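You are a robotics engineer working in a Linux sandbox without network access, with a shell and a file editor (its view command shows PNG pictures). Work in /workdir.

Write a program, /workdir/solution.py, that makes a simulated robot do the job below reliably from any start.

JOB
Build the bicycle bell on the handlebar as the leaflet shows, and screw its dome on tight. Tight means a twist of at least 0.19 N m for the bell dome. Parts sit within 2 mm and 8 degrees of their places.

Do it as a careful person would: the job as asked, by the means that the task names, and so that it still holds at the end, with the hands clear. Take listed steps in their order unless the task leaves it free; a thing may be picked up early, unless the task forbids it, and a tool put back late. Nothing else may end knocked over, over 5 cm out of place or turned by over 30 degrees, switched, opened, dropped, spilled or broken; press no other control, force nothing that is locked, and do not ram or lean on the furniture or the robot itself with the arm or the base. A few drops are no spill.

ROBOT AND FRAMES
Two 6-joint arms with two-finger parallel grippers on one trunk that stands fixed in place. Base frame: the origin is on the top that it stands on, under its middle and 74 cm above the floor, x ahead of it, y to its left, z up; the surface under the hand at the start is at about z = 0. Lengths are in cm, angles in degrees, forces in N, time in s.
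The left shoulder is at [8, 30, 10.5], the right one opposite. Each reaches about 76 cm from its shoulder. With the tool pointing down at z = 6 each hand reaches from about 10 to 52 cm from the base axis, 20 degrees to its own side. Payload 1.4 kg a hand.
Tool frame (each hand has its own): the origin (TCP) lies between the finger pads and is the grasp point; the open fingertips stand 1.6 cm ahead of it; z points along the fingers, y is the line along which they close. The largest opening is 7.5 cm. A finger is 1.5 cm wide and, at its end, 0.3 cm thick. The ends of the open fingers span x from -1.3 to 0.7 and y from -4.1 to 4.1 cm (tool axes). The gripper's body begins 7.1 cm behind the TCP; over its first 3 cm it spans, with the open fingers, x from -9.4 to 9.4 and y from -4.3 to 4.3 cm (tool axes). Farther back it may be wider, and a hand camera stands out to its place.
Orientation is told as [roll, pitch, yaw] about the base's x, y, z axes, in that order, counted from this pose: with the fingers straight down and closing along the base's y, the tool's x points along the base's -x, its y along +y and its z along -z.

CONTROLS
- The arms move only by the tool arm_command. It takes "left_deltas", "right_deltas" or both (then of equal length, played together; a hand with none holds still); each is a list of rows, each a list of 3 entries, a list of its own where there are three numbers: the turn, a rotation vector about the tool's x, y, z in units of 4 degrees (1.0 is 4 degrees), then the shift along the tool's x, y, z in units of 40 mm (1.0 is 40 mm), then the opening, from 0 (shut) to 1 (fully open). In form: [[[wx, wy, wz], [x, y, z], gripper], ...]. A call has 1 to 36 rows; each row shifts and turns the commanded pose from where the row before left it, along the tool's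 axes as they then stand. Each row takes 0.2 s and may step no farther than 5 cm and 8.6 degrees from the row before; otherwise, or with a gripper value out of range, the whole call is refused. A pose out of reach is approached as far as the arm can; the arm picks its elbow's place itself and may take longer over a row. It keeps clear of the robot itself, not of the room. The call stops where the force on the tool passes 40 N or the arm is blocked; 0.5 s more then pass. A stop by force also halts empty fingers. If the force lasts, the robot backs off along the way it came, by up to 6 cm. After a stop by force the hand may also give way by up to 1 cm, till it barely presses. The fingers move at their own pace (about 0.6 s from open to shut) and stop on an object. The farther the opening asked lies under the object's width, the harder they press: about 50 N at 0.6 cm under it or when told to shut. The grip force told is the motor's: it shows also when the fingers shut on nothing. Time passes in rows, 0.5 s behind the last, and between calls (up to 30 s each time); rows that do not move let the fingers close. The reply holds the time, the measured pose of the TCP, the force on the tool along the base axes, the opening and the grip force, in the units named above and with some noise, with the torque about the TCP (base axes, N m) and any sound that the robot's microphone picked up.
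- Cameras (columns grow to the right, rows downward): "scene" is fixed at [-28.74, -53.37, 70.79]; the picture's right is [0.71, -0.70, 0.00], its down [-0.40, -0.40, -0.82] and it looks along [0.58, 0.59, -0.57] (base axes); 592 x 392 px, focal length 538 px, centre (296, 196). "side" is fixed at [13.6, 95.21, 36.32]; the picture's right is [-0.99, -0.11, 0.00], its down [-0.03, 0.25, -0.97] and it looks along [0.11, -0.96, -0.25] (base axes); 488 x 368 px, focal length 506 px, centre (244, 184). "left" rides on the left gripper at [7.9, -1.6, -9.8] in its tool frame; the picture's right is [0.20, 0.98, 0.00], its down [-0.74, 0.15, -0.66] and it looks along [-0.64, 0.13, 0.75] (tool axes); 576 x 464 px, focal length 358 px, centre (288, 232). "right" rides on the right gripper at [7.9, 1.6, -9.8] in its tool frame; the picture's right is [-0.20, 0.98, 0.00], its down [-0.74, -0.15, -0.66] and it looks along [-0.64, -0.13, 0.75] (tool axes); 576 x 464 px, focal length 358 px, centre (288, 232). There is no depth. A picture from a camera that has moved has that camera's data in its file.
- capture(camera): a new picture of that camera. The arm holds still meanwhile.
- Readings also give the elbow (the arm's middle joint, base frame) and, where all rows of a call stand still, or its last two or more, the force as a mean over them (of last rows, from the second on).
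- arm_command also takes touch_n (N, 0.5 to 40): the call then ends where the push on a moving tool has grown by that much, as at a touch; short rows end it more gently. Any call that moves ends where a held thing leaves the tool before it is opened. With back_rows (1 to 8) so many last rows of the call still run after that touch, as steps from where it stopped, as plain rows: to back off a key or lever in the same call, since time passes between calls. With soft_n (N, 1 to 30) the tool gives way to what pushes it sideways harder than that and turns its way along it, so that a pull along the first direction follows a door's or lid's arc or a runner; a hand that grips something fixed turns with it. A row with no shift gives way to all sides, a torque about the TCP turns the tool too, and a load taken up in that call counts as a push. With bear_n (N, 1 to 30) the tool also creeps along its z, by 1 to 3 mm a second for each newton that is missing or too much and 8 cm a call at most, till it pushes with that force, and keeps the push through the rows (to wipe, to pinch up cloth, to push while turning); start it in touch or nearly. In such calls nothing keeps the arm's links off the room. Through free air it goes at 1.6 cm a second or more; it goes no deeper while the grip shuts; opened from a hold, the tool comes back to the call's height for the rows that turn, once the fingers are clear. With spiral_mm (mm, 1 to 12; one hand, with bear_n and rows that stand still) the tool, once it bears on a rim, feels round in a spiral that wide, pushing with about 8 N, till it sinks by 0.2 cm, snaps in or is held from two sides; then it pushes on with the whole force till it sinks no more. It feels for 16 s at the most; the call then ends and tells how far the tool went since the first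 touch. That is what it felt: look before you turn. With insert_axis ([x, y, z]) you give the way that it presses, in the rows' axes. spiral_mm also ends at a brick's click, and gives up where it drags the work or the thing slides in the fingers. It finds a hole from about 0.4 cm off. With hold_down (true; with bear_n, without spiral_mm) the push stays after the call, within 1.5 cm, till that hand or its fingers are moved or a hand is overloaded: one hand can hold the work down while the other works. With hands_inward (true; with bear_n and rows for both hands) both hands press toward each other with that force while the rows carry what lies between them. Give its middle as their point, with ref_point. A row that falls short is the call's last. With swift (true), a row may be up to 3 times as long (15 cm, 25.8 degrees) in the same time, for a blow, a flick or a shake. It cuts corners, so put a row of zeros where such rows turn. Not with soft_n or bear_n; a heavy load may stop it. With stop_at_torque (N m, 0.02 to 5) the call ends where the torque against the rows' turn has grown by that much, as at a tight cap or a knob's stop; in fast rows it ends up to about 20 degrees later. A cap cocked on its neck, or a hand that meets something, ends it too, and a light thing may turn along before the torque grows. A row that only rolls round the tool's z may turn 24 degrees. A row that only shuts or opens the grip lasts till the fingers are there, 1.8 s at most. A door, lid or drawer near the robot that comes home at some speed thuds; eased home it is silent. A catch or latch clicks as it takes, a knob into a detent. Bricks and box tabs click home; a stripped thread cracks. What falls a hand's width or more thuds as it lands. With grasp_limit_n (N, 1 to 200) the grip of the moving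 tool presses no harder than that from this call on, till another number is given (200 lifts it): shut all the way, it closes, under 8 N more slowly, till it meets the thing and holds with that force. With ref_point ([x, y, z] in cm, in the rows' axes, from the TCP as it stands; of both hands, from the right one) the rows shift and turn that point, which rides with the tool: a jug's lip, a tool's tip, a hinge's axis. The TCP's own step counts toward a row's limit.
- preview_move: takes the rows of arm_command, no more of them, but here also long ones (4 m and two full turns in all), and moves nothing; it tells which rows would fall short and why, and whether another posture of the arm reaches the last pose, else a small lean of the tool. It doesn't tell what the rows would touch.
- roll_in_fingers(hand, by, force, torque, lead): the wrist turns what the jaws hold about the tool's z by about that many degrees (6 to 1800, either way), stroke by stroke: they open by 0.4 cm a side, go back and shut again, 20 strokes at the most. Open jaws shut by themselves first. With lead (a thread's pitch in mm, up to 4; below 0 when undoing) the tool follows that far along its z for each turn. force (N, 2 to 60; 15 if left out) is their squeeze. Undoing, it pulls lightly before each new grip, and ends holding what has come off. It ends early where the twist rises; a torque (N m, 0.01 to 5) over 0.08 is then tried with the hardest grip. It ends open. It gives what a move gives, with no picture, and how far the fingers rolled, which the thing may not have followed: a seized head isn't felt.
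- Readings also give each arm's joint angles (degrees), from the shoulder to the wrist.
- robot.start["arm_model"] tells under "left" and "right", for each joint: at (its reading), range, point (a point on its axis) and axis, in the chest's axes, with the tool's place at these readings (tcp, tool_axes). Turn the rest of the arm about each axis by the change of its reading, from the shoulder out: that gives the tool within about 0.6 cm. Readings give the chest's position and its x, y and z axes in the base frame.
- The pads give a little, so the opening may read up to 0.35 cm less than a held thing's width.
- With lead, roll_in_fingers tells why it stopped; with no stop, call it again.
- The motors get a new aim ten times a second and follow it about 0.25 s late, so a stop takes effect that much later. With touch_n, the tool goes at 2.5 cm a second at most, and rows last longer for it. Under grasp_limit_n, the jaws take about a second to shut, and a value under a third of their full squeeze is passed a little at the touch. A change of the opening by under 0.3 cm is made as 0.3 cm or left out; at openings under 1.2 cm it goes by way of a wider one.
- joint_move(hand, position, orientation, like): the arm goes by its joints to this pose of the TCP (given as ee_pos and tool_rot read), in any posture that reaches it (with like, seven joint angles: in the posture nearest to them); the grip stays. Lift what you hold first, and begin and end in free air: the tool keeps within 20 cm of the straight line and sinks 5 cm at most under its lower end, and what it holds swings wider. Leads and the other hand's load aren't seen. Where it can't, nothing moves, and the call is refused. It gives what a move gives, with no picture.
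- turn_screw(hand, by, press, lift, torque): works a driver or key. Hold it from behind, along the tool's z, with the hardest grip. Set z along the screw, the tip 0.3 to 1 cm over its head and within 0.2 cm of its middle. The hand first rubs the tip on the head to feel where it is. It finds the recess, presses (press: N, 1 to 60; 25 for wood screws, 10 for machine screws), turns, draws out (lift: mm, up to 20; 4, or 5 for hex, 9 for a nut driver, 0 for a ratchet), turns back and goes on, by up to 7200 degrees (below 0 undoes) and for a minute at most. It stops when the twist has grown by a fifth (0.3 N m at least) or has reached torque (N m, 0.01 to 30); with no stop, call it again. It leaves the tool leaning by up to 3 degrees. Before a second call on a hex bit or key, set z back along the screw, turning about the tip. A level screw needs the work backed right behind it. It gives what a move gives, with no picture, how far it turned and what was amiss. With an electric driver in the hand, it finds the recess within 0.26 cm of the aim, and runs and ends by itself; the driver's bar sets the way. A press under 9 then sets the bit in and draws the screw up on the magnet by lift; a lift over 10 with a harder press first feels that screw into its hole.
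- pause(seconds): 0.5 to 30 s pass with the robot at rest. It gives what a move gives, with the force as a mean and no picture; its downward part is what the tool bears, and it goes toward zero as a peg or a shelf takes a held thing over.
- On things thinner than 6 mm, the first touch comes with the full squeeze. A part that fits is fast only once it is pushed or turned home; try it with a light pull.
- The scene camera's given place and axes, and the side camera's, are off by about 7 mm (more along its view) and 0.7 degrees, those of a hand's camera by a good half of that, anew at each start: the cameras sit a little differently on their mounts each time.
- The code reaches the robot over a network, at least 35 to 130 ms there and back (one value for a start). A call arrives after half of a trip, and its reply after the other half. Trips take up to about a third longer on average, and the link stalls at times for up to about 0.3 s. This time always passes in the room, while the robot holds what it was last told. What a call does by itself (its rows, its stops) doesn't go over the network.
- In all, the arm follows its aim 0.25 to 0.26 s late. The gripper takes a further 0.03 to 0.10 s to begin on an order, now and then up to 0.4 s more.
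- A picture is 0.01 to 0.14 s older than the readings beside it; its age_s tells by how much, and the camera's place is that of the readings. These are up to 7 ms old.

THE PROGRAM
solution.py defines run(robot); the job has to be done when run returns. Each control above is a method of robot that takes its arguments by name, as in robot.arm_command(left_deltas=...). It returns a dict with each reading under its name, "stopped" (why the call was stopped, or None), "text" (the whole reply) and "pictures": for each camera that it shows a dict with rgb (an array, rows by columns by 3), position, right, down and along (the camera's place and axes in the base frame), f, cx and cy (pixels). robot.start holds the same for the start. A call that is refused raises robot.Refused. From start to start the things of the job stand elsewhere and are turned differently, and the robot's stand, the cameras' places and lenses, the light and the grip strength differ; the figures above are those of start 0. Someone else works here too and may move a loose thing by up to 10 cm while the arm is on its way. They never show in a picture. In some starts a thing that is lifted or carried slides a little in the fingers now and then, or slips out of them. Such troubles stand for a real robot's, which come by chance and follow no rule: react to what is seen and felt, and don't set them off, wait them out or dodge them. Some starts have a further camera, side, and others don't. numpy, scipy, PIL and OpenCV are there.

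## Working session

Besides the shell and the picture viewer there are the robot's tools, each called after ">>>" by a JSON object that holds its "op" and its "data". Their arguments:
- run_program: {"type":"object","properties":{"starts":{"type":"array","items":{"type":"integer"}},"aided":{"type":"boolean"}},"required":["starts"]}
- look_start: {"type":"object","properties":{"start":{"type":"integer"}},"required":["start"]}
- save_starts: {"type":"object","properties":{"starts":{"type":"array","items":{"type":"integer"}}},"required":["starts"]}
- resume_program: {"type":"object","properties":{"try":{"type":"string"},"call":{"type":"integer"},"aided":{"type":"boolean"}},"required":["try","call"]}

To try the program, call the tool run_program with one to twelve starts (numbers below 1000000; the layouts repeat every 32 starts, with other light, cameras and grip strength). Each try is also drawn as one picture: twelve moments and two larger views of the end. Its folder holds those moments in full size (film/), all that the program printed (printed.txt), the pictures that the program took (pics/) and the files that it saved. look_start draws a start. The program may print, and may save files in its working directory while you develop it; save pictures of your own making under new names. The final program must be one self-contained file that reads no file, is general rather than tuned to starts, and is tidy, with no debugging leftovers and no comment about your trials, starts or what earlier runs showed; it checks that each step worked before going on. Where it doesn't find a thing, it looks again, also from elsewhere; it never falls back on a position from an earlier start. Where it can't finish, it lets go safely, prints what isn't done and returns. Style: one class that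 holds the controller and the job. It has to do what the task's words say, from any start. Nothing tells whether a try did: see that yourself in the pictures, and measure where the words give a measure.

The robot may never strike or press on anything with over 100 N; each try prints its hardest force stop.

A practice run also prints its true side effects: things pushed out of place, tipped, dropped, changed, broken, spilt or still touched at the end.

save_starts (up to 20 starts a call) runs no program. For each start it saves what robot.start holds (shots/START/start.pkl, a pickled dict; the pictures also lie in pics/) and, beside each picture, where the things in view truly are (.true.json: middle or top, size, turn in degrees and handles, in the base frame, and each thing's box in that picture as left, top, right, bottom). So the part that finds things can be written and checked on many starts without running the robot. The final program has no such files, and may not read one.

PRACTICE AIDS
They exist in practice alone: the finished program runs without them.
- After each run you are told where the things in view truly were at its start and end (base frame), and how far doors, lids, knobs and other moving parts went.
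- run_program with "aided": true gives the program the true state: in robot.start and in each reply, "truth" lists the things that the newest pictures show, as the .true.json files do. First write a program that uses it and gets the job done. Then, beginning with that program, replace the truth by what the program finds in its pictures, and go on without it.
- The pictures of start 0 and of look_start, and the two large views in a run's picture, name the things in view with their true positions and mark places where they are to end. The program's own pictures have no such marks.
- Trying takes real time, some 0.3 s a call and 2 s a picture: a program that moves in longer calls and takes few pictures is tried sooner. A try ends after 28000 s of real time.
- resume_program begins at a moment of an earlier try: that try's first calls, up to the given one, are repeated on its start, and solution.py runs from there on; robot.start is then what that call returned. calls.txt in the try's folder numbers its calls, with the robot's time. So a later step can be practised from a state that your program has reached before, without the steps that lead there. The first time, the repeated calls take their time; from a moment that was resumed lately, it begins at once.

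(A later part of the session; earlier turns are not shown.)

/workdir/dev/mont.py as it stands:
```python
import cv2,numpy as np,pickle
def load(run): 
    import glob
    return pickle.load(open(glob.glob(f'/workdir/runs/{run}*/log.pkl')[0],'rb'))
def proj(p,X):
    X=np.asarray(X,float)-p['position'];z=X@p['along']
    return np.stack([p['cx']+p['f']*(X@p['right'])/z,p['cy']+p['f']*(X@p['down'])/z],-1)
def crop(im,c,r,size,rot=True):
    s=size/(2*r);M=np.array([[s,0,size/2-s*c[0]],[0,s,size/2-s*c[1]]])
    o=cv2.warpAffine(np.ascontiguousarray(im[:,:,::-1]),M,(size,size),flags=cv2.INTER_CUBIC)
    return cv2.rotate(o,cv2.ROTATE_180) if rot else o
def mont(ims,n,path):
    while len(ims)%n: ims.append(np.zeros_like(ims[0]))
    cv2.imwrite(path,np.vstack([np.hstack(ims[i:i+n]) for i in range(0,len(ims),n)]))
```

```bash
cd /workdir/dev; sed -n 901,1210p p5_job.py
```

```text
            self.places[name] = nudged(seat, off * [0, 0, name in TURNING, 0, 0, off[5] > .15])
            return NS(seat=seat, turn=off[2] * (name in TURNING), height=off[5])

    def views_of(self, name):
        """Yields pictures of a part on the bell: from where the hand is, then from the places that show it best."""
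        pic, place, views = self.look(self.active), self.places[name], []
        if self.anchor('bell', pic, ADRIFT):
            yield pic
        for hand, arm in self.arms.items():
            tools = pose(np.outer(range(0, 360, 30), Z), place[:3, 3] * [1, 1, 0] + Z * 14) @ DOWN
            for tool in tools[(inverse(arm, tools)[1] > 3) & (self.room(hand, tools, WIDEST) > 1)]:
                arm.lens.T = tool @ arm.mount
                share = edges(SHAPES[name], place, arm.lens, [(OPEN_HAND, tool), *self.placed(name)]).share
                views.append(NS(hand=hand, tool=tool, share=share))
        for _ in range(3):
            view = max(views, key=lambda view: view.share / (1 + self.repeats(view.tool)))
            self.tried.append(view.tool)
            self.arms[view.hand].opening = WIDEST
            self.go(view.hand, view.tool)
            yield self.view_bell(view.hand)

    def take_seated(self, name, hand, taking, width):
        """Takes hold of a part that is on its pin."""
        tool = self.places[name] @ taking
        self.tried.append(tool)
        self.doubt_parts()
        self.arms[hand].opening = width + NEAR
        self.go(hand, drawn(tool, HOVER))
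        for distance in (HOVER, 1.5):
            self.settle(hand, drawn(tool, distance), .08)
            self.view_bell(hand)
        self.take(name, NS(hand=hand, taking=taking, grasp=taking, width=width))

    def grasp_seated(self, name, goal):
        """Takes hold of a part on its pin in such a way that it can be moved to the goal. Returns the hand."""
        part, here = PARTS[name], self.places[name]
        effort = np.array([self.efforts(hand, name, np.array([here, goal]), (0, NEAR)).max(0) for hand in HANDS])
        h, spin, g = np.unravel_index((effort + 1.5 * ~part.grasps.seats).argmin(), effort.shape)
        self.say('grasp seated', name, HANDS[h], effort.min(), part.grasps.widths[g])  # dbg
        if effort.min() > 30:
            raise Trouble(f'there is no room to take hold of the {name}')
        self.take_seated(name, HANDS[h], pose(Z * part.alike[spin]) @ part.grasps.tools[g], part.grasps.widths[g])
        return HANDS[h]

    def reseat(self, name, seat, anew):
        """Turns a part that is on its pin to its place and lets it down, or else puts it on anew."""
        here = self.places[name]
        hand = self.grasp_seated(name, seat)
        if anew:
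            self.move(hand, shifted(self.tool(hand), Z * HOVER), .7)
            return self.fit_on(hand, seat)
        held, level = self.arms[hand].held, shifted(seat, Z * (here - seat)[2, 3])
        try:
            self.follow(hand, between(here, level, 1., 3.) @ inv(held.T))
            self.lower(hand, seat @ inv(held.T))
        finally:
            self.let_go(hand)

    def set_right(self, name):
        """Makes sure that a part sits down on its seat and points the right way."""
        was_high, is_topmost = False, name == self.assembled()[-1]
        for _ in range(5):
            found = next(filter(None, (self.inspect(name, pic) for pic in self.views_of(name))), None)
            if not found:
                raise Trouble(f'the {name} is not on its pin')
            is_high = found.height > .17 and is_topmost
            if abs(found.turn) < (3.5 if is_topmost else 4.5) and not is_high:
                return
            self.reseat(name, found.seat, is_high and was_high)
            was_high = is_high and not was_high
        raise Trouble(f'the {name} does not stay in its place')

    def fit_on(self, hand, place):
        """Puts the held part on its pin and leaves it there."""
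        held, seat = self.arms[hand].held, inv(self.places['bell']) @ place
        self.doubt_parts()
        self.come_over(hand, seat)
        for aside in (0, 0, .1, -.1, 0, .17, -.17):  # along the tool's x, of which its camera tells least
            self.come_down(hand, shifted(seat, aside * (seat @ inv(held.T))[:3, 0] * [1, 1, 0]))
            if self.on_pin(hand, seat):
                return self.let_go(hand)
            rise = self.miss(hand, seat)[5] + PARTS[held.name].entry + .75 - seat[2, 3]
            self.move(hand, shifted(self.tool(hand), Z * rise), .5)
        raise Trouble(f'the {held.name} would not go on')

    # -- screwing

    def stroke(self, hand):
        """The hand's poses on the dome, clockwise, over the longest arc that it can turn."""
        arm, dome = self.arms[hand], PARTS['dome']
        tools = self.places['bell'] @ pose(np.outer(range(360, -360, -7), Z)) @ dome.seat @ dome.grasps.tools[0]
        spare = np.minimum(inverse(arm, tools)[1], inverse(arm, shifted(tools, Z * HOVER))[1])
        free = (spare > 4) & (self.room(hand, tools, 2 * DOME_RADIUS + NEAR, *PARTS) > 0)
        return max(np.split(tools, np.flatnonzero(~free)), key=len)[1:]

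    def round_post(self, hand, turns):
        """The tool's poses when it is turned clockwise about the post by these angles."""
        bell = self.places['bell']
        return bell @ pose(np.outer(turns, -Z)) @ inv(bell) @ self.tool(hand)

    def is_fast(self, hand):
        """Tries with a light pull whether the held part is fast."""
        low, pulled = self.tool(hand)[2, 3], 0
        for _ in range(14):
            self.move(hand, shifted(self.tool(hand), Z * .25))
            if self.tool(hand)[2, 3] > low + .4:
                return False
            pulled += .25 * (self.reading[hand + '_force'][2] < 0)
            if self.reading[hand + '_force'][2] < -5:
                break
        self.say('fast', pulled, self.tool(hand)[2, 3] - low, self.reading[hand + '_force'][2])  # dbg
        self.move(hand, shifted(self.tool(hand), -Z * pulled))
        return True

    def start_thread(self, hand, stroke):
        """Turns the dome a little while pressing it on the post, and makes sure that the thread has taken."""
        self.stay(hand, 2, bear_n=7)
        self.follow(hand, self.round_post(hand, 7 * np.arange(1, min(len(stroke), 15))), bear_n=7, stop_at_torque=.3)
        self.say('start', self.miss(hand, PARTS['dome'].seat)[3:], self.reading[hand + '_force'], self.reading[hand + '_wrist_torque'])  # dbg
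        if not self.is_fast(hand):
            raise Trouble('the thread of the dome has not taken')

    def grip_anew(self, hand, stroke):
        """Opens the fingers, turns back high over the lever's thumb pad, and grips the dome again."""
        self.grip(hand, 2 * DOME_RADIUS + NEAR)
        back = shifted(stroke[self.along(hand, stroke)::-1], Z * 1.2)
        self.follow(hand, np.r_[between(self.tool(hand), back[0], .5), back])
        self.settle(hand, stroke[0], .1, 3)
        self.say('regrip', gap(stroke[0], self.tool(hand)))  # dbg
        self.grip(hand, 0, grasp_limit_n=25)
        if abs(self.width(hand) + .15 - 2 * DOME_RADIUS) > .4:
            raise Trouble('the fingers missed the dome')

    def tighten(self, hand):
        """Turns on in small steps till the twist is well over what is asked."""
        twists = [0]
        while len(twists) < 30 and np.mean(twists[-2:]) < 2 * TIGHT:
            self.follow(hand, self.round_post(hand, [1.5] * 4))
            twists.append(self.reading[hand + '_wrist_torque'][2])
        self.say('twists', np.array(twists))  # dbg
        return np.mean(twists[-2:]) >= 2 * TIGHT

    def set_dome_on(self, hand):
        """Sets the held dome on the post, and starts its thread."""
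        stroke = self.stroke(hand)
        seat = inv(self.places['bell']) @ stroke[0] @ inv(PARTS['dome'].grasps.tools[0])
        self.doubt_parts()
        self.come_over(hand, seat)
        if self.come_down(hand, seat) > .6:
            raise Trouble('the dome rests on something')
        self.start_thread(hand, stroke)

    def retake_dome(self):
        """Takes hold of the dome on the post, and makes sure that its thread has taken. Returns the hand."""
        hand = max(HANDS, key=lambda hand: len(self.stroke(hand)))
        stroke = self.stroke(hand)
        self.take_seated('dome', hand, inv(self.places['dome']) @ stroke[0], 2 * DOME_RADIUS)
        self.start_thread(hand, stroke)
        return hand

    def screw_tight(self, hand):
        """Screws the started dome down, stroke by stroke, and leaves it."""
        self.arms[hand].held, self.places['dome'] = None, self.places['bell'] @ PARTS['dome'].seat
        self.robot.snapshot(self)  # dbg
        stroke = self.stroke(hand)
        turned = 7 * self.along(hand, stroke)
        while turned < 6 * 360:
            self.grip_anew(hand, stroke)
            stopped = self.follow(hand, stroke[1:], stop_at_torque=.18)
            turned += 7 * max(self.along(hand, stroke), 10)
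            self.say('stroke', turned, self.reading[hand + '_force'], self.reading[hand + '_wrist_torque'])  # dbg
            if stopped:
                self.grip_anew(hand, stroke)
                if self.tighten(hand):
                    self.checked = set(PARTS) - {'lever'}
                    self.grip(hand, 2 * DOME_RADIUS + NEAR)
                    return self.draw_back(hand)
        raise Trouble('the dome does not get tight')

    # -- the job

    def is_on_pin(self, name):
        if name not in self.places:
            return False
        off = gap(self.places[name], self.places['bell'] @ PARTS[name].seat)
        return norm(off[3:5]) < .2 and abs(off[5]) < PARTS[name].entry and self.places[name][2, 2] > .95

    def assembled(self):
        """The parts that are on their pins, up to the first one that isn't."""
        return list(takewhile(self.is_on_pin, PARTS))

    def doubt_parts(self):
        """Has the parts on the bell checked again, as far as a tight dome doesn't shut them in."""
        self.checked -= {'lever'} if 'dome' in self.checked else set(PARTS)

    def check(self, name):
        if name != 'dome':
            self.set_right(name)
            self.checked |= {name, 'gear'} if name == 'bridge' else {name}  # the bridge keeps the gear on its pin
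        else:
            self.screw_tight(self.retake_dome())

    def take_off(self, name):
        """Lays a part on the table that lies astray on the bell, or is in the way of an earlier one."""
        if 'dome' in self.checked:
            raise Failure('the lever is not to be seen in its place under the dome')
        self.doubt_parts()
        if self.is_on_pin(name):
            hand = self.grasp_seated(name, self.places[name])
            self.move(hand, shifted(self.tool(hand), Z * HOVER), .7)
        else:
            hand = self.pick(name).hand
        self.put_down(hand, self.resting_place(hand))

    def advance(self, name):
        """Takes a part one leg nearer to its seat."""
        leg = self.pick(name)
        if leg.hands_over:
            self.hand_over(leg.hand)
        elif not leg.seats:
            self.put_down(leg.hand, leg.goal)
        elif name != 'dome':
            self.fit_on(leg.hand, leg.goal)
        else:
            self.set_dome_on(leg.hand)
            self.screw_tight(leg.hand)

    def proceed(self):
        """Does what is due next, and tells whether the job is done."""
        self.robot.snapshot(self)  # dbg
        for name in PARTS:
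            if name not in self.places:
                self.find_again(name)
        on = self.assembled()
        missing = list(PARTS)[len(on):]
        due = ([(self.take_off, name) for name in missing[::-1] if self.over_bell(self.places[name])]
               + [(self.check, name) for name in on[::-1] if name not in self.checked]
               + [(self.advance, name) for name in missing])
        for step, name in due[:1]:
            self.say('==', step.__name__, name)  # dbg
            try:
                step(name)
            except Trouble:
                self.last_known[name] = self.places.pop(name, self.tool(self.active))
                self.doubt_parts()
                raise
        return not due

    def free_hands(self):
        """Draws the hands out of the work, and lays down what one of them still holds."""
        for hand, arm in sorted(self.arms.items(), key=lambda item: bool(item[1].held)):
            is_stuck = self.reading[hand + '_force'][2] < -12
            if is_stuck or not self.holds(hand):
                arm.held = None
            if not arm.parked:
                if not arm.held:
                    self.grip(hand, self.width(hand) + .15 + RELEASE)
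                if self.arms[partner(hand)].held:
                    self.move(hand, backed(self.tool(hand), HOVER), .7)
                elif self.tool(hand)[2, 3] < 12:
                    self.draw_back(hand)
            if arm.held:
                self.put_down(hand, self.resting_place(hand))

    def persist(self, step, tries):
        """Repeats a step till it tells that it is through. A trouble costs three tries, and the hands are freed."""
        trouble = None
        while tries > 0:
            try:
                if trouble:
                    self.free_hands()
                if step():
                    return
                trouble, tries = None, tries - 1
            except Trouble as caught:
                self.say('TROUBLE', caught)  # dbg
                trouble, tries = caught, tries - 3
        raise Failure(trouble or 'the parts do not stay in their places')

    def withdraw(self):
        self.free_hands()
        for hand in sorted(HANDS, key=lambda hand: hand != self.active):
            self.park(hand)
        return True

    def build(self):
        try:
            if not self.places:  # dbg
                for hand in HANDS:  # dedent
                    self.move(hand, shifted(self.tool(hand), [-10, 0, 3]), 3)  # dedent
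                self.persist(self.survey, 9)  # dedent
            self.persist(self.proceed, 100)
        except (Failure, Trouble) as failure:
            undone = [f'{"check" if name in self.assembled() else "fit"} the {name}'
                      for name in PARTS if name not in self.checked]
            print(f'Stopped: {failure}. Still to do: {", ".join(undone)}.')
        try:
            self.persist(self.withdraw, 9)
        except Failure as failure:
            print(f'The hands are not clear: {failure}.')


def run(robot):
    robot = __import__('logged').Logged(robot, globals())  # dbg
    try:  # dbg
        BellBuilder(robot).build()  # dedent
    finally: robot.save()  # dbg
```

```bash
cd /workdir/dev; cat ed.py; cat build.py; cat logged.py; cat res.sh; cat e_drop.py; ls /workdir/runs | tail -30; du -sh /workdir/runs
```

```text
"""edit helpers: meth(name,text) replaces/adds a method in p5, sub(file,old,new)"""
import re,glob
def path(k): return glob.glob(f'/workdir/dev/p{k}_*.py')[0]
def sub(k,old,new,count=1):
    s=open(path(k)).read();assert old in s,('missing',old);open(path(k),'w').write(s.replace(old,new) if count==0 else s.replace(old,new,count))
def span(s,name,ind):
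    m=re.search(rf'^{ind}def {name}\(',s,re.M)
    if not m: return None
    n=re.search(rf'\n\n+(?={ind}(def |# -- )|\S)',s[m.start():])
    return m.start(),m.start()+(n.start() if n else len(s)-m.start())
def meth(text,after=None,k=5):
    text=text.strip('\n');ind=text[:len(text)-len(text.lstrip())];name=re.search(r'def (\w+)',text).group(1)
    s=open(path(k)).read();sp=span(s,name,ind)
    if sp: s=s[:sp[0]]+text+s[sp[1]:]
    else: e=span(s,after,ind)[1];s=s[:e]+('\n\n' if ind else '\n\n\n')+text+s[e:]
    open(path(k),'w').write(s)
def drop(name,k=5,ind='    '):
    s=open(path(k)).read();a,b=span(s,name,ind);open(path(k),'w').write(s[:a].rstrip('\n')+s[b:])
import sys,glob,re
src=''.join(open(f).read() for f in sorted(glob.glob('/workdir/dev/p[0-9]_*.py')))
if sys.argv[1:]==['--final']:
    out=[]
    for l in src.split('\n'):
        if l.endswith('# dbg'): continue
        if l.endswith('  # dedent'): l=l[4:-len('  # dedent')]
        out.append(l)
    src=re.sub(r'\n{4,}','\n\n\n','\n'.join(out)).rstrip('\n')+'\n'
    compile(src,'s','exec')
    for i,l in enumerate(src.split('\n')):
        if len(l)>120: print('long',i+1,l)
        if re.search(r'self\.say|robot\.(show|true|snapshot)|\.note\b',l): print('LEFT',i+1,l)
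elif len(sys.argv)>1: src+='\n\n'+open(sys.argv[1]).read()
open('/workdir/solution.py','w').write(src);print(len(src.split('\n')),'lines')
import pickle,time,cv2,numpy as np
from types import SimpleNamespace as NS
from mont import mont
from geo import overlay
class Logged:
    """dev wrapper: keeps every capture with the reading before it"""
    def __init__(s,r,G=None): s.r=r;s.start=r.start;s.last=r.start;s.log=[];s.Refused=r.Refused;s.tag='';s.truth=None;s.n=0;s.G=G;s.ims=[];s.calls=[]
    def __getattr__(s,name):
        def call(**kw):
            out=getattr(s.r,name)(**kw);s.n+=1
            s.calls.append((name,kw,{k:v for k,v in out.items()}))
            if name=='capture':
                s.truth=out.get('truth');s.rgb=out['pictures'][kw['camera']]['rgb']
            elif name!='preview_move':
                s.last=out;notes=[l for l in out['text'].split('\n') if l.split(':')[0] not in out and l.strip()]
                if notes or out['stopped']: s.say(f'   [{s.n} {name}]','STOP' if 'torque grew' not in str(out['stopped']) else '',out['stopped'],notes)
            return out
        return call
    def say(s,*a):
        print(*a,file=open('log.txt','a'))
        if a[1] in ('TROUBLE','STOP'): print(*a)
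    def show(s,pic,things,label):
        G=s.G;placed=[(G['SHAPES'][n] if isinstance(n,str) else n,T) for n,T in things];pts=[]
        for i,(m,T) in enumerate(placed):
            pts.append((G['edges'](m,T,pic,placed[:i]+placed[i+1:],stride=3).pixels,(0,255,0) if i==0 else (255,0,255)))
        c=G['carry'](things[0][1],placed[0][0].corners).mean(0)
        im=overlay(NS(rgb=((s.rgb/255.)**.7*255).astype(np.uint8)),pts,300,centre=G['project'](pic,c),r=3.8*pic.f/np.linalg.norm(c-pic.T[:3,3]))
        cv2.putText(im,f'{s.n} {label} {things[0][0]}',(3,14),0,.5,(0,255,255));s.ims.append(im)
    def snapshot(s,b): pickle.dump({k:v for k,v in vars(b).items() if k not in('robot','come_over')},open(f'state{s.n}.pkl','wb'))
    def save(s):
        pickle.dump((s.start,s.calls),open('calls.pkl','wb'))
        for k in range(0,len(s.ims),24): mont(s.ims[k:k+24],6,f'show{k//24}.png')

def resumed(robot,G,path):
    r=Logged(robot,G);r.n=int(path.split('state')[-1][:-4]);b=object.__new__(G['BellBuilder']);vars(b).update(pickle.load(open(path,'rb')));b.robot=r
    return b
def _true(s,name,T,pic):
    """aided: (true middle - estimated middle) and the free-depth fit's change of height"""
    G=s.G
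    if not s.truth: return ''
    t=[t for t in s.truth if t['name']==dict(lever='thumb lever',dome='bell dome').get(name,name)]
    if not t: return 'unseen'
    t=t[0];c=G['carry'](T,G['SHAPES'][name].corners)
    f=G['fit'](G['in_hand'](G['SHAPES'][name]),T,pic,[3,8,5,1,.3,1],(5,4,3,2,1.5,1.5,1.5),[],None,pic.tool[:3,:3])
    return f"TRUE dz {(np.mean(t['foot_top_z'])+t['centre'][2])/2-(c[:,2].min()+c[:,2].max())/2:.2f} free {f.T[2,3]-T[2,3]:.2f} tilt {t['tilt']}"
Logged.true=_true
# sh res.sh 020_start59 252 -> build a resuming solution, print the call to resume from
sed "s/RUN/$1/;s/NUM/$2/" e_res.py > /tmp/e_res.py; python build.py /tmp/e_res.py; head -$2 ../runs/$1/calls.txt | grep -v capture | tail -1
def run(robot):
    import os
    num=int(os.getcwd().split('start')[-1]);robot = __import__('logged').Logged(robot, globals())
    b=BellBuilder(robot);over0=b.come_over;dice=np.random.default_rng(num)
    todo=set(dice.choice(list(PARTS),2,replace=False))
    def come_over(hand,seat):
        held=b.arms[hand].held
        if not 110<=num<200 or held.name not in todo: return over0(hand,seat)
        todo.remove(held.name);bell=b.places['bell']
        for _ in range(200):
            off=shifted(seat,np.r_[dice.uniform(-4,4,2),POST_TOP+dice.uniform(.5,3)-seat[2,3]])
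            if b.room(hand,bell@off@inv(held.T),held.width+.6)>.1 and inverse(b.arms[hand],bell@off@inv(held.T))[1]>2: break
        b.go(hand,bell@off@inv(held.T));b.grip(hand,held.width+.8);b.stay(hand,3)
        b.say('TEST DROP',held.name,off[:3,3]);raise Trouble('test drop')
    b.come_over=come_over
    try: b.build()
    finally:
        del b.come_over;robot.save()
034_start77
034_start80
034_start83
034_start84
035_start205
035_start211
035_start226
035_start227
035_start228
035_start229
036_start110
036_start118
036_start123
036_start129
036_start134
036_start140
037_start256
037_start263
037_start264
037_start265
037_start266
037_start267
037_start271
037_start272
037_start274
037_start276
037_start277
037_start279
038_start0
039_start263
25G	/workdir/runs
```

```bash
cd /workdir/dev; cat p1_geometry.py p2_shapes.py
```

```text
"""Builds the bicycle bell: lever, gear, bridge and striker go on their pins, then the dome is screwed on.

Lengths are in cm, angles in degrees, poses are 4x4 matrices in the base frame unless told otherwise.
Things are found and measured by fitting the edges of simple solid models to the hand cameras' pictures.
"""
from itertools import product, takewhile
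from types import SimpleNamespace as NS

import cv2
import numpy as np
from numpy.linalg import inv, norm
from scipy.optimize import least_squares
from scipy.spatial.transform import Rotation

# ---------------------------------------------------------------------------------------------- poses

X, Y, Z = np.eye(3)


def unit(v):
    return v / np.maximum(norm(v, axis=-1, keepdims=True), 1e-12)


def pose(turn=(0, 0, 0), shift=(0, 0, 0)):
    """The pose with this rotation vector and shift; both may be stacked."""
    turn, shift = np.broadcast_arrays(np.array(turn, float), np.array(shift, float))
    T = np.zeros(turn.shape[:-1] + (4, 4))
    T[..., :3, :3] = Rotation.from_rotvec(turn.reshape(-1, 3), degrees=True).as_matrix().reshape(turn.shape + (3,))
    T[..., :3, 3] = shift
    T[..., 3, 3] = 1
    return T


def twist(T):
    """The rotation vector and the shift of a pose, as six numbers."""
    turn = Rotation.from_matrix(T[..., :3, :3].reshape(-1, 3, 3)).as_rotvec(degrees=True)
    return np.concatenate([turn.reshape(T.shape[:-2] + (3,)), T[..., :3, 3]], -1)


def nudged(T, step):
    """T turned about its own origin and shifted, both along the outer axes."""
    out = pose(step[..., :3]) @ T
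    out[..., :3, 3] = T[..., :3, 3] + step[..., 3:]
    return out


def gap(goal, T):
    """The step that nudges T to the goal."""
    return np.concatenate([twist(goal @ inv(T))[..., :3], goal[..., :3, 3] - T[..., :3, 3]], -1)


def shifted(T, shift):
    return pose(shift=shift) @ T


def carry(T, points):
    points = np.asarray(points, float)
    moved = points @ np.swapaxes(T[..., :3, :3], -1, -2)
    return moved + (T[..., None, :3, 3] if points.ndim > 1 else T[..., :3, 3])


def angle(a, b):
    return np.degrees(np.arccos(np.clip((unit(a) * unit(b)).sum(-1), -1, 1)))


def heading(v):
    return np.degrees(np.arctan2(v[..., 1], v[..., 0]))


def wrap(degrees):
    return (degrees + 180) % 360 - 180


# --------------------------------------------------------------------------------------------- shapes

def arc(radius, start=0, end=360, count=20, at=(0, 0)):
    a = np.radians(np.linspace(start, end, count, endpoint=end - start < 360))
    return np.c_[np.cos(a), np.sin(a)] * radius + at


def oblong(x, y, corner=0., at=(0, 0)):
    """A rectangle of these half sizes with rounded corners."""
    return np.concatenate([arc(max(corner, 1e-3), 90 * i, 90 * i + 90, 5 if corner > .2 else 2,
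                               (sx * (x - corner + 1e-3), sy * (y - corner + 1e-3)))
                           for i, (sx, sy) in enumerate([(1, 1), (-1, 1), (-1, -1), (1, -1)])]) + at


def loft(layers, paint, T=np.eye(4), kind='solid', trust=1., step=.07):
    """A body through outlines at rising heights, with points strewn along its edges.

    A 'solid' is convex, hides what is behind it and is in the way; a 'hole', a 'trim' and a 'mirror' only show edges.
    """
    V = carry(T, [np.c_[outline, np.full(len(outline), z)] for outline, z in layers])
    W = np.roll(V, -1, 1)
    sides = unit(np.cross(W[1:] - V[:-1], V[1:] - W[:-1])) * (-1 if kind == 'hole' else 1)
    caps = np.array([-T[:3, 2], T[:3, 2]])
    faces = np.concatenate([np.broadcast_to(caps[0], V[:1].shape), sides, np.broadcast_to(caps[1], V[:1].shape)])

    def flat(*arrays):
        return np.concatenate([a.reshape(-1, 3) for a in arrays])

    starts, spans = flat(V, V[:-1]), flat(W - V, V[1:] - V[:-1])
    counts = np.ceil(norm(spans, axis=1) / step - .1).astype(int)
    edge = np.repeat(np.arange(len(counts)), counts)
    share = np.concatenate([(np.arange(n) + .5) / n for n in counts if n])
    normals = flat(sides, caps)
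    solid = NS(corners=flat(V), normals=normals, offsets=(normals * flat(V[:-1], V[[0, -1], 0])).sum(1))
    return NS(solids=[solid] * (kind == 'solid'), corners=flat(V),
              points=starts[edge] + spans[edge] * share[:, None], runs=spans[edge] / counts[edge, None],
              face_a=flat(faces[:-1], np.roll(sides, 1, 1))[edge], face_b=flat(faces[1:], sides)[edge],
              paint=np.full(len(edge), PAINTS.index(paint)), trust=np.full(len(edge), trust),
              hole=np.full(len(edge), kind == 'hole'), mirror=np.full(len(edge), kind == 'mirror'))


def prism(outline, low, high, paint, **options):
    return loft([(outline, low), (outline, high)], paint, **options)


def lathe(profile, paint, at=(0, 0), **options):
    return loft([(arc(r, count=36 if profile[0][0] > .9 else 16, at=at), z) for r, z in profile], paint, **options)


def disc(radius, low, high, paint, at=(0, 0), **options):
    return lathe([(radius, low), (radius, high)], paint, at, **options)


def bore(radius, low, high, at=(0, 0), **options):
    return disc(radius, low, high, 'plain', at, kind='hole', **options)


def shape(*bodies):
    whole = NS(solids=[solid for b in bodies for solid in b.solids])
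    for key in ('corners', 'points', 'runs', 'face_a', 'face_b', 'paint', 'trust', 'hole', 'mirror'):
        setattr(whole, key, np.concatenate([getattr(b, key) for b in bodies]))
    whole.crease = (whole.face_a * whole.face_b).sum(1) < .6
    return whole


PAINTS = ['plain', 'red', 'blue', 'brass', 'wood', 'ivory', 'bright']

TABLE_TO_FLOOR = 7.3  # height of the bell base's floor over the table
LEVER_PIN, GEAR_PIN, PIN_TOP, POST_TOP = np.array([-1.905, -.405]), np.array([0, 1.36]), 1.23, 2.7
PIN_LINE = heading(GEAR_PIN - LEVER_PIN)
STANDS = {'gear': (4, 3, 1.6), 'bridge': (3.5, 2.8, 2.)}  # where these parts are served, from the board's middle
BOARD_TOP = 1.2
DOME_RADIUS = 2.88
LEAFLET_LEAN = 28
BENCH = 36, 54  # how far the hands may go from the bell: across the handlebar, where a wall stands, and along it


def bell_shape():
    """The bell's base on its handlebar and bracket; the origin is the middle of its floor, y points to the bracket."""
    bracket, along_bar = pose(shift=[0, 8.55, 0]), pose([-90, 0, 0], [0, 0, -2.23])
    rim = np.r_[arc(2.81, -134, 166, 40), arc(2.69, 166, -134, 40)]
    return shape(
        disc(2.81, -.1, 0, 'plain', trust=.5), disc(2.4, -.4, 0, 'plain', trust=0., step=1),
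        prism(rim, 0, .33, 'plain', kind='trim', step=.15),
        *[lathe([(.18, 0), (.18, PIN_TOP - .07), (.11, PIN_TOP)], 'brass', at, trust=2.)
          for at in (LEVER_PIN, GEAR_PIN)],
        disc(.36, 0, .4, 'plain'), lathe([(.23, .4), (.23, POST_TOP - .08), (.15, POST_TOP)], 'plain', trust=2.),
        prism(oblong(3, 5), -TABLE_TO_FLOOR, -6.47, 'blue', T=bracket, trust=.3, step=.25),
        prism(oblong(1.74, 1.83), -6.47, -.64, 'blue', T=bracket, trust=.3, step=.25),
        *[disc(.42, -6.47, -6.45, 'plain', (x, y), T=bracket, kind='trim', step=.2)
          for x, y in product((-2.33, 2.33), (-4.13, 4.13))],
        *[disc(.35, -.64, -.62, 'plain', (x, 0), T=bracket, kind='trim', step=.2) for x in (-1.2, 1.2)],
        disc(1.11, -6, 12.47, 'plain', T=along_bar, trust=.5, step=.25),
        disc(1.7, -18, -6, 'plain', T=along_bar, trust=0., step=9))


def lever_shape():
    """The origin is the bottom of the hub's hole, x points to the thumb pad."""
    bend = pose([0, 0, -4])
    pad = [(oblong(.294 - cut, .838 - cut, .13 - cut, (2.58, 0)), z)
           for cut, z in ((.07, .07), (0, .14), (0, 1.3), (.07, 1.37))]
    return shape(prism(np.array([(-2.16, -.5), (0, -.44), (0, .44), (-2.16, .5)]), 0, .2, 'red'),
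                 prism(oblong(1.2, .35, at=(1.2, 0)), 0, .2, 'red', T=bend), loft(pad, 'red', T=bend),
                 disc(.43, 0, .75, 'red'), bore(.213, 0, .75))


def striker_shape():
    weights = [body for x in (-1.52, 1.52) for body in (disc(.625, 1.23, 1.35, 'brass', (x, 0), trust=2.),
                                                        disc(.29, 1.35, 1.44, 'plain', (x, 0)))]
    return shape(prism(oblong(1.985, .58, .58), .96, 1.16, 'plain'), disc(.39, 0, .96, 'plain'),
                 bore(.255, 0, 1.16), *weights)


def dome_shape():
    def profile(count):
        return [(DOME_RADIUS, 0), *(arc(1, 0, 81, count) ** .74 * [DOME_RADIUS, 1.7] + [0, .87])]

    return shape(lathe(profile(4), 'plain', trust=0., step=1), lathe(profile(22), 'plain', kind='mirror', step=.25),
                 disc(.47, 2.53, 2.62, 'plain', trust=2.), bore(DOME_RADIUS - .14, 0, .87, step=.25))


def board_shape():
    stands = [disc(.55, BOARD_TOP, 1.6, 'plain', at, trust=0., step=1) for at in product((-3.7, 3.7), (-2.9, 2.9))]
    return shape(prism(oblong(7.5, 6.2), 0, BOARD_TOP, 'wood', step=.3), *stands)


def leaflet_shape():
    """Drawn a little too large; the origin is the middle of its front foot, x points away from the reader."""
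    top = oblong(1.5, 23.5, at=(26.5 * np.tan(np.radians(LEAFLET_LEAN)), 0))
    return shape(loft([(oblong(11, 23.5, at=(9.65, 0)), 0), (top, 27.5)], 'bright', step=9))


FINGER = np.array([(-7.1, -9.4, 2.4), (-5.8, -6.9, 2.2), (-4.2, -5.41, 1.77), (-2.9, -4.43, 1.3), (-1.6, -3.39, .81),
                   (-.6, -2.55, .56), (.2, -1.87, .48), (1, -1.09, .37), (1.6, -.44, .29)])  # z, far edge, thickness


def finger_shape(opening, T=np.eye(4)):
    """Both fingers and the palm of a tool at T, as they show; they touch a little farther out."""
    bodies = [prism(oblong(4.5, 5, at=(-4.1, 0)), -10, -7.1, 'plain', T=T, trust=0., step=9)]
    for side in (1, -1):
        layers = []
        for z, far, thick in FINGER:
            near, pad = .564 + .013 * (1.6 - z), opening / 2 - .012 + .047 * (1.6 - z)
            outline = np.array([(far, pad), (near, pad), (near, pad + thick), (far, pad + min(thick, .45))])
            layers.append(((outline * [1, side])[::side], z - .12))
        for pair in zip(layers, layers[1:]):
            body = loft(pair, 'plain', T=T, step=.12)
            lengthwise, at_tip = np.abs(unit(body.runs) @ T[:3, 2]) > .3, carry(inv(T), body.points)[:, 2] > 1.47
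            body.trust *= lengthwise & (pair[0][1] > -4.5) | at_tip
            bodies.append(body)
    return shape(*bodies)


SHAPES = {
    'bell': bell_shape(), 'board': board_shape(), 'leaflet': leaflet_shape(), 'lever': lever_shape(),
    'gear': shape(disc(.95, .5, .8, 'ivory'), disc(.39, 0, .5, 'plain', trust=.5), bore(.206, 0, .8, trust=3.)),
    'bridge': shape(prism(oblong(1.76, .46, .46), 0, .42, 'blue'), *[bore(.22, 0, .42, (x, 0)) for x in (-1.3, 1.3)]),
    'striker': striker_shape(), 'dome': dome_shape(),
}

# How a thing is spotted: the paint and the area of its patch, how far from the patch its anchor may be,
# the yaws that look different, the ways it may lie (roll and pitch), and how well its edges have to match.
UPRIGHT = (0, 0)
LOOKS = {
    'bell': NS(paint='blue', area=(12, 200), anchor=(0, 8.55, -4.3), span=3, yaws=360, rests=[UPRIGHT], match=.25),
    'board': NS(paint='wood', area=(50, 400), anchor=(0, 0, 1.2), span=4, yaws=180, rests=[UPRIGHT], match=.6),
    'lever': NS(paint='red', area=(1, 12), anchor=(.6, 0, .4), span=1, yaws=360,
                rests=[UPRIGHT, (90, -6), (-90, -2), (180, -12)], match=.5),
    'gear': NS(paint='ivory', area=(.6, 5), anchor=(0, 0, .7), span=.5, yaws=1,
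               rests=[UPRIGHT, (42, 0), (90, 0), (180, 0)], match=.5),
    'bridge': NS(paint='blue', area=(.8, 7), anchor=(0, 0, .3), span=.7, yaws=180,
                 rests=[UPRIGHT, (90, 0)], match=.6),
    'striker': NS(paint='brass', area=(.02, 3), anchor=(1.52, 0, 1.3), span=.8, yaws=360,
                  rests=[UPRIGHT, (0, 31), (79, 0), (180, 0)], match=.45),
    'dome': NS(paint='ivory', area=(2, 40), anchor=(0, 0, 1.5), span=1.8, yaws=1,
               rests=[UPRIGHT, (180, 0)], match=.3),
}


def lying(name, rest, floor=0.):
    """A thing's pose when it lies in this way on a floor of this height."""
    T = pose(Y * rest[1]) @ pose(X * rest[0])
    return shifted(T, Z * (floor - carry(T, SHAPES[name].corners)[:, 2].min()))


def in_hand(body):
    """A shape as it looks between the fingers, which shade its ivory and fill its mirror."""
    paint = np.where(body.paint == PAINTS.index('ivory'), 0, body.paint)
    return NS(**{**vars(body), 'paint': paint, 'mirror': np.zeros_like(body.mirror)})
```

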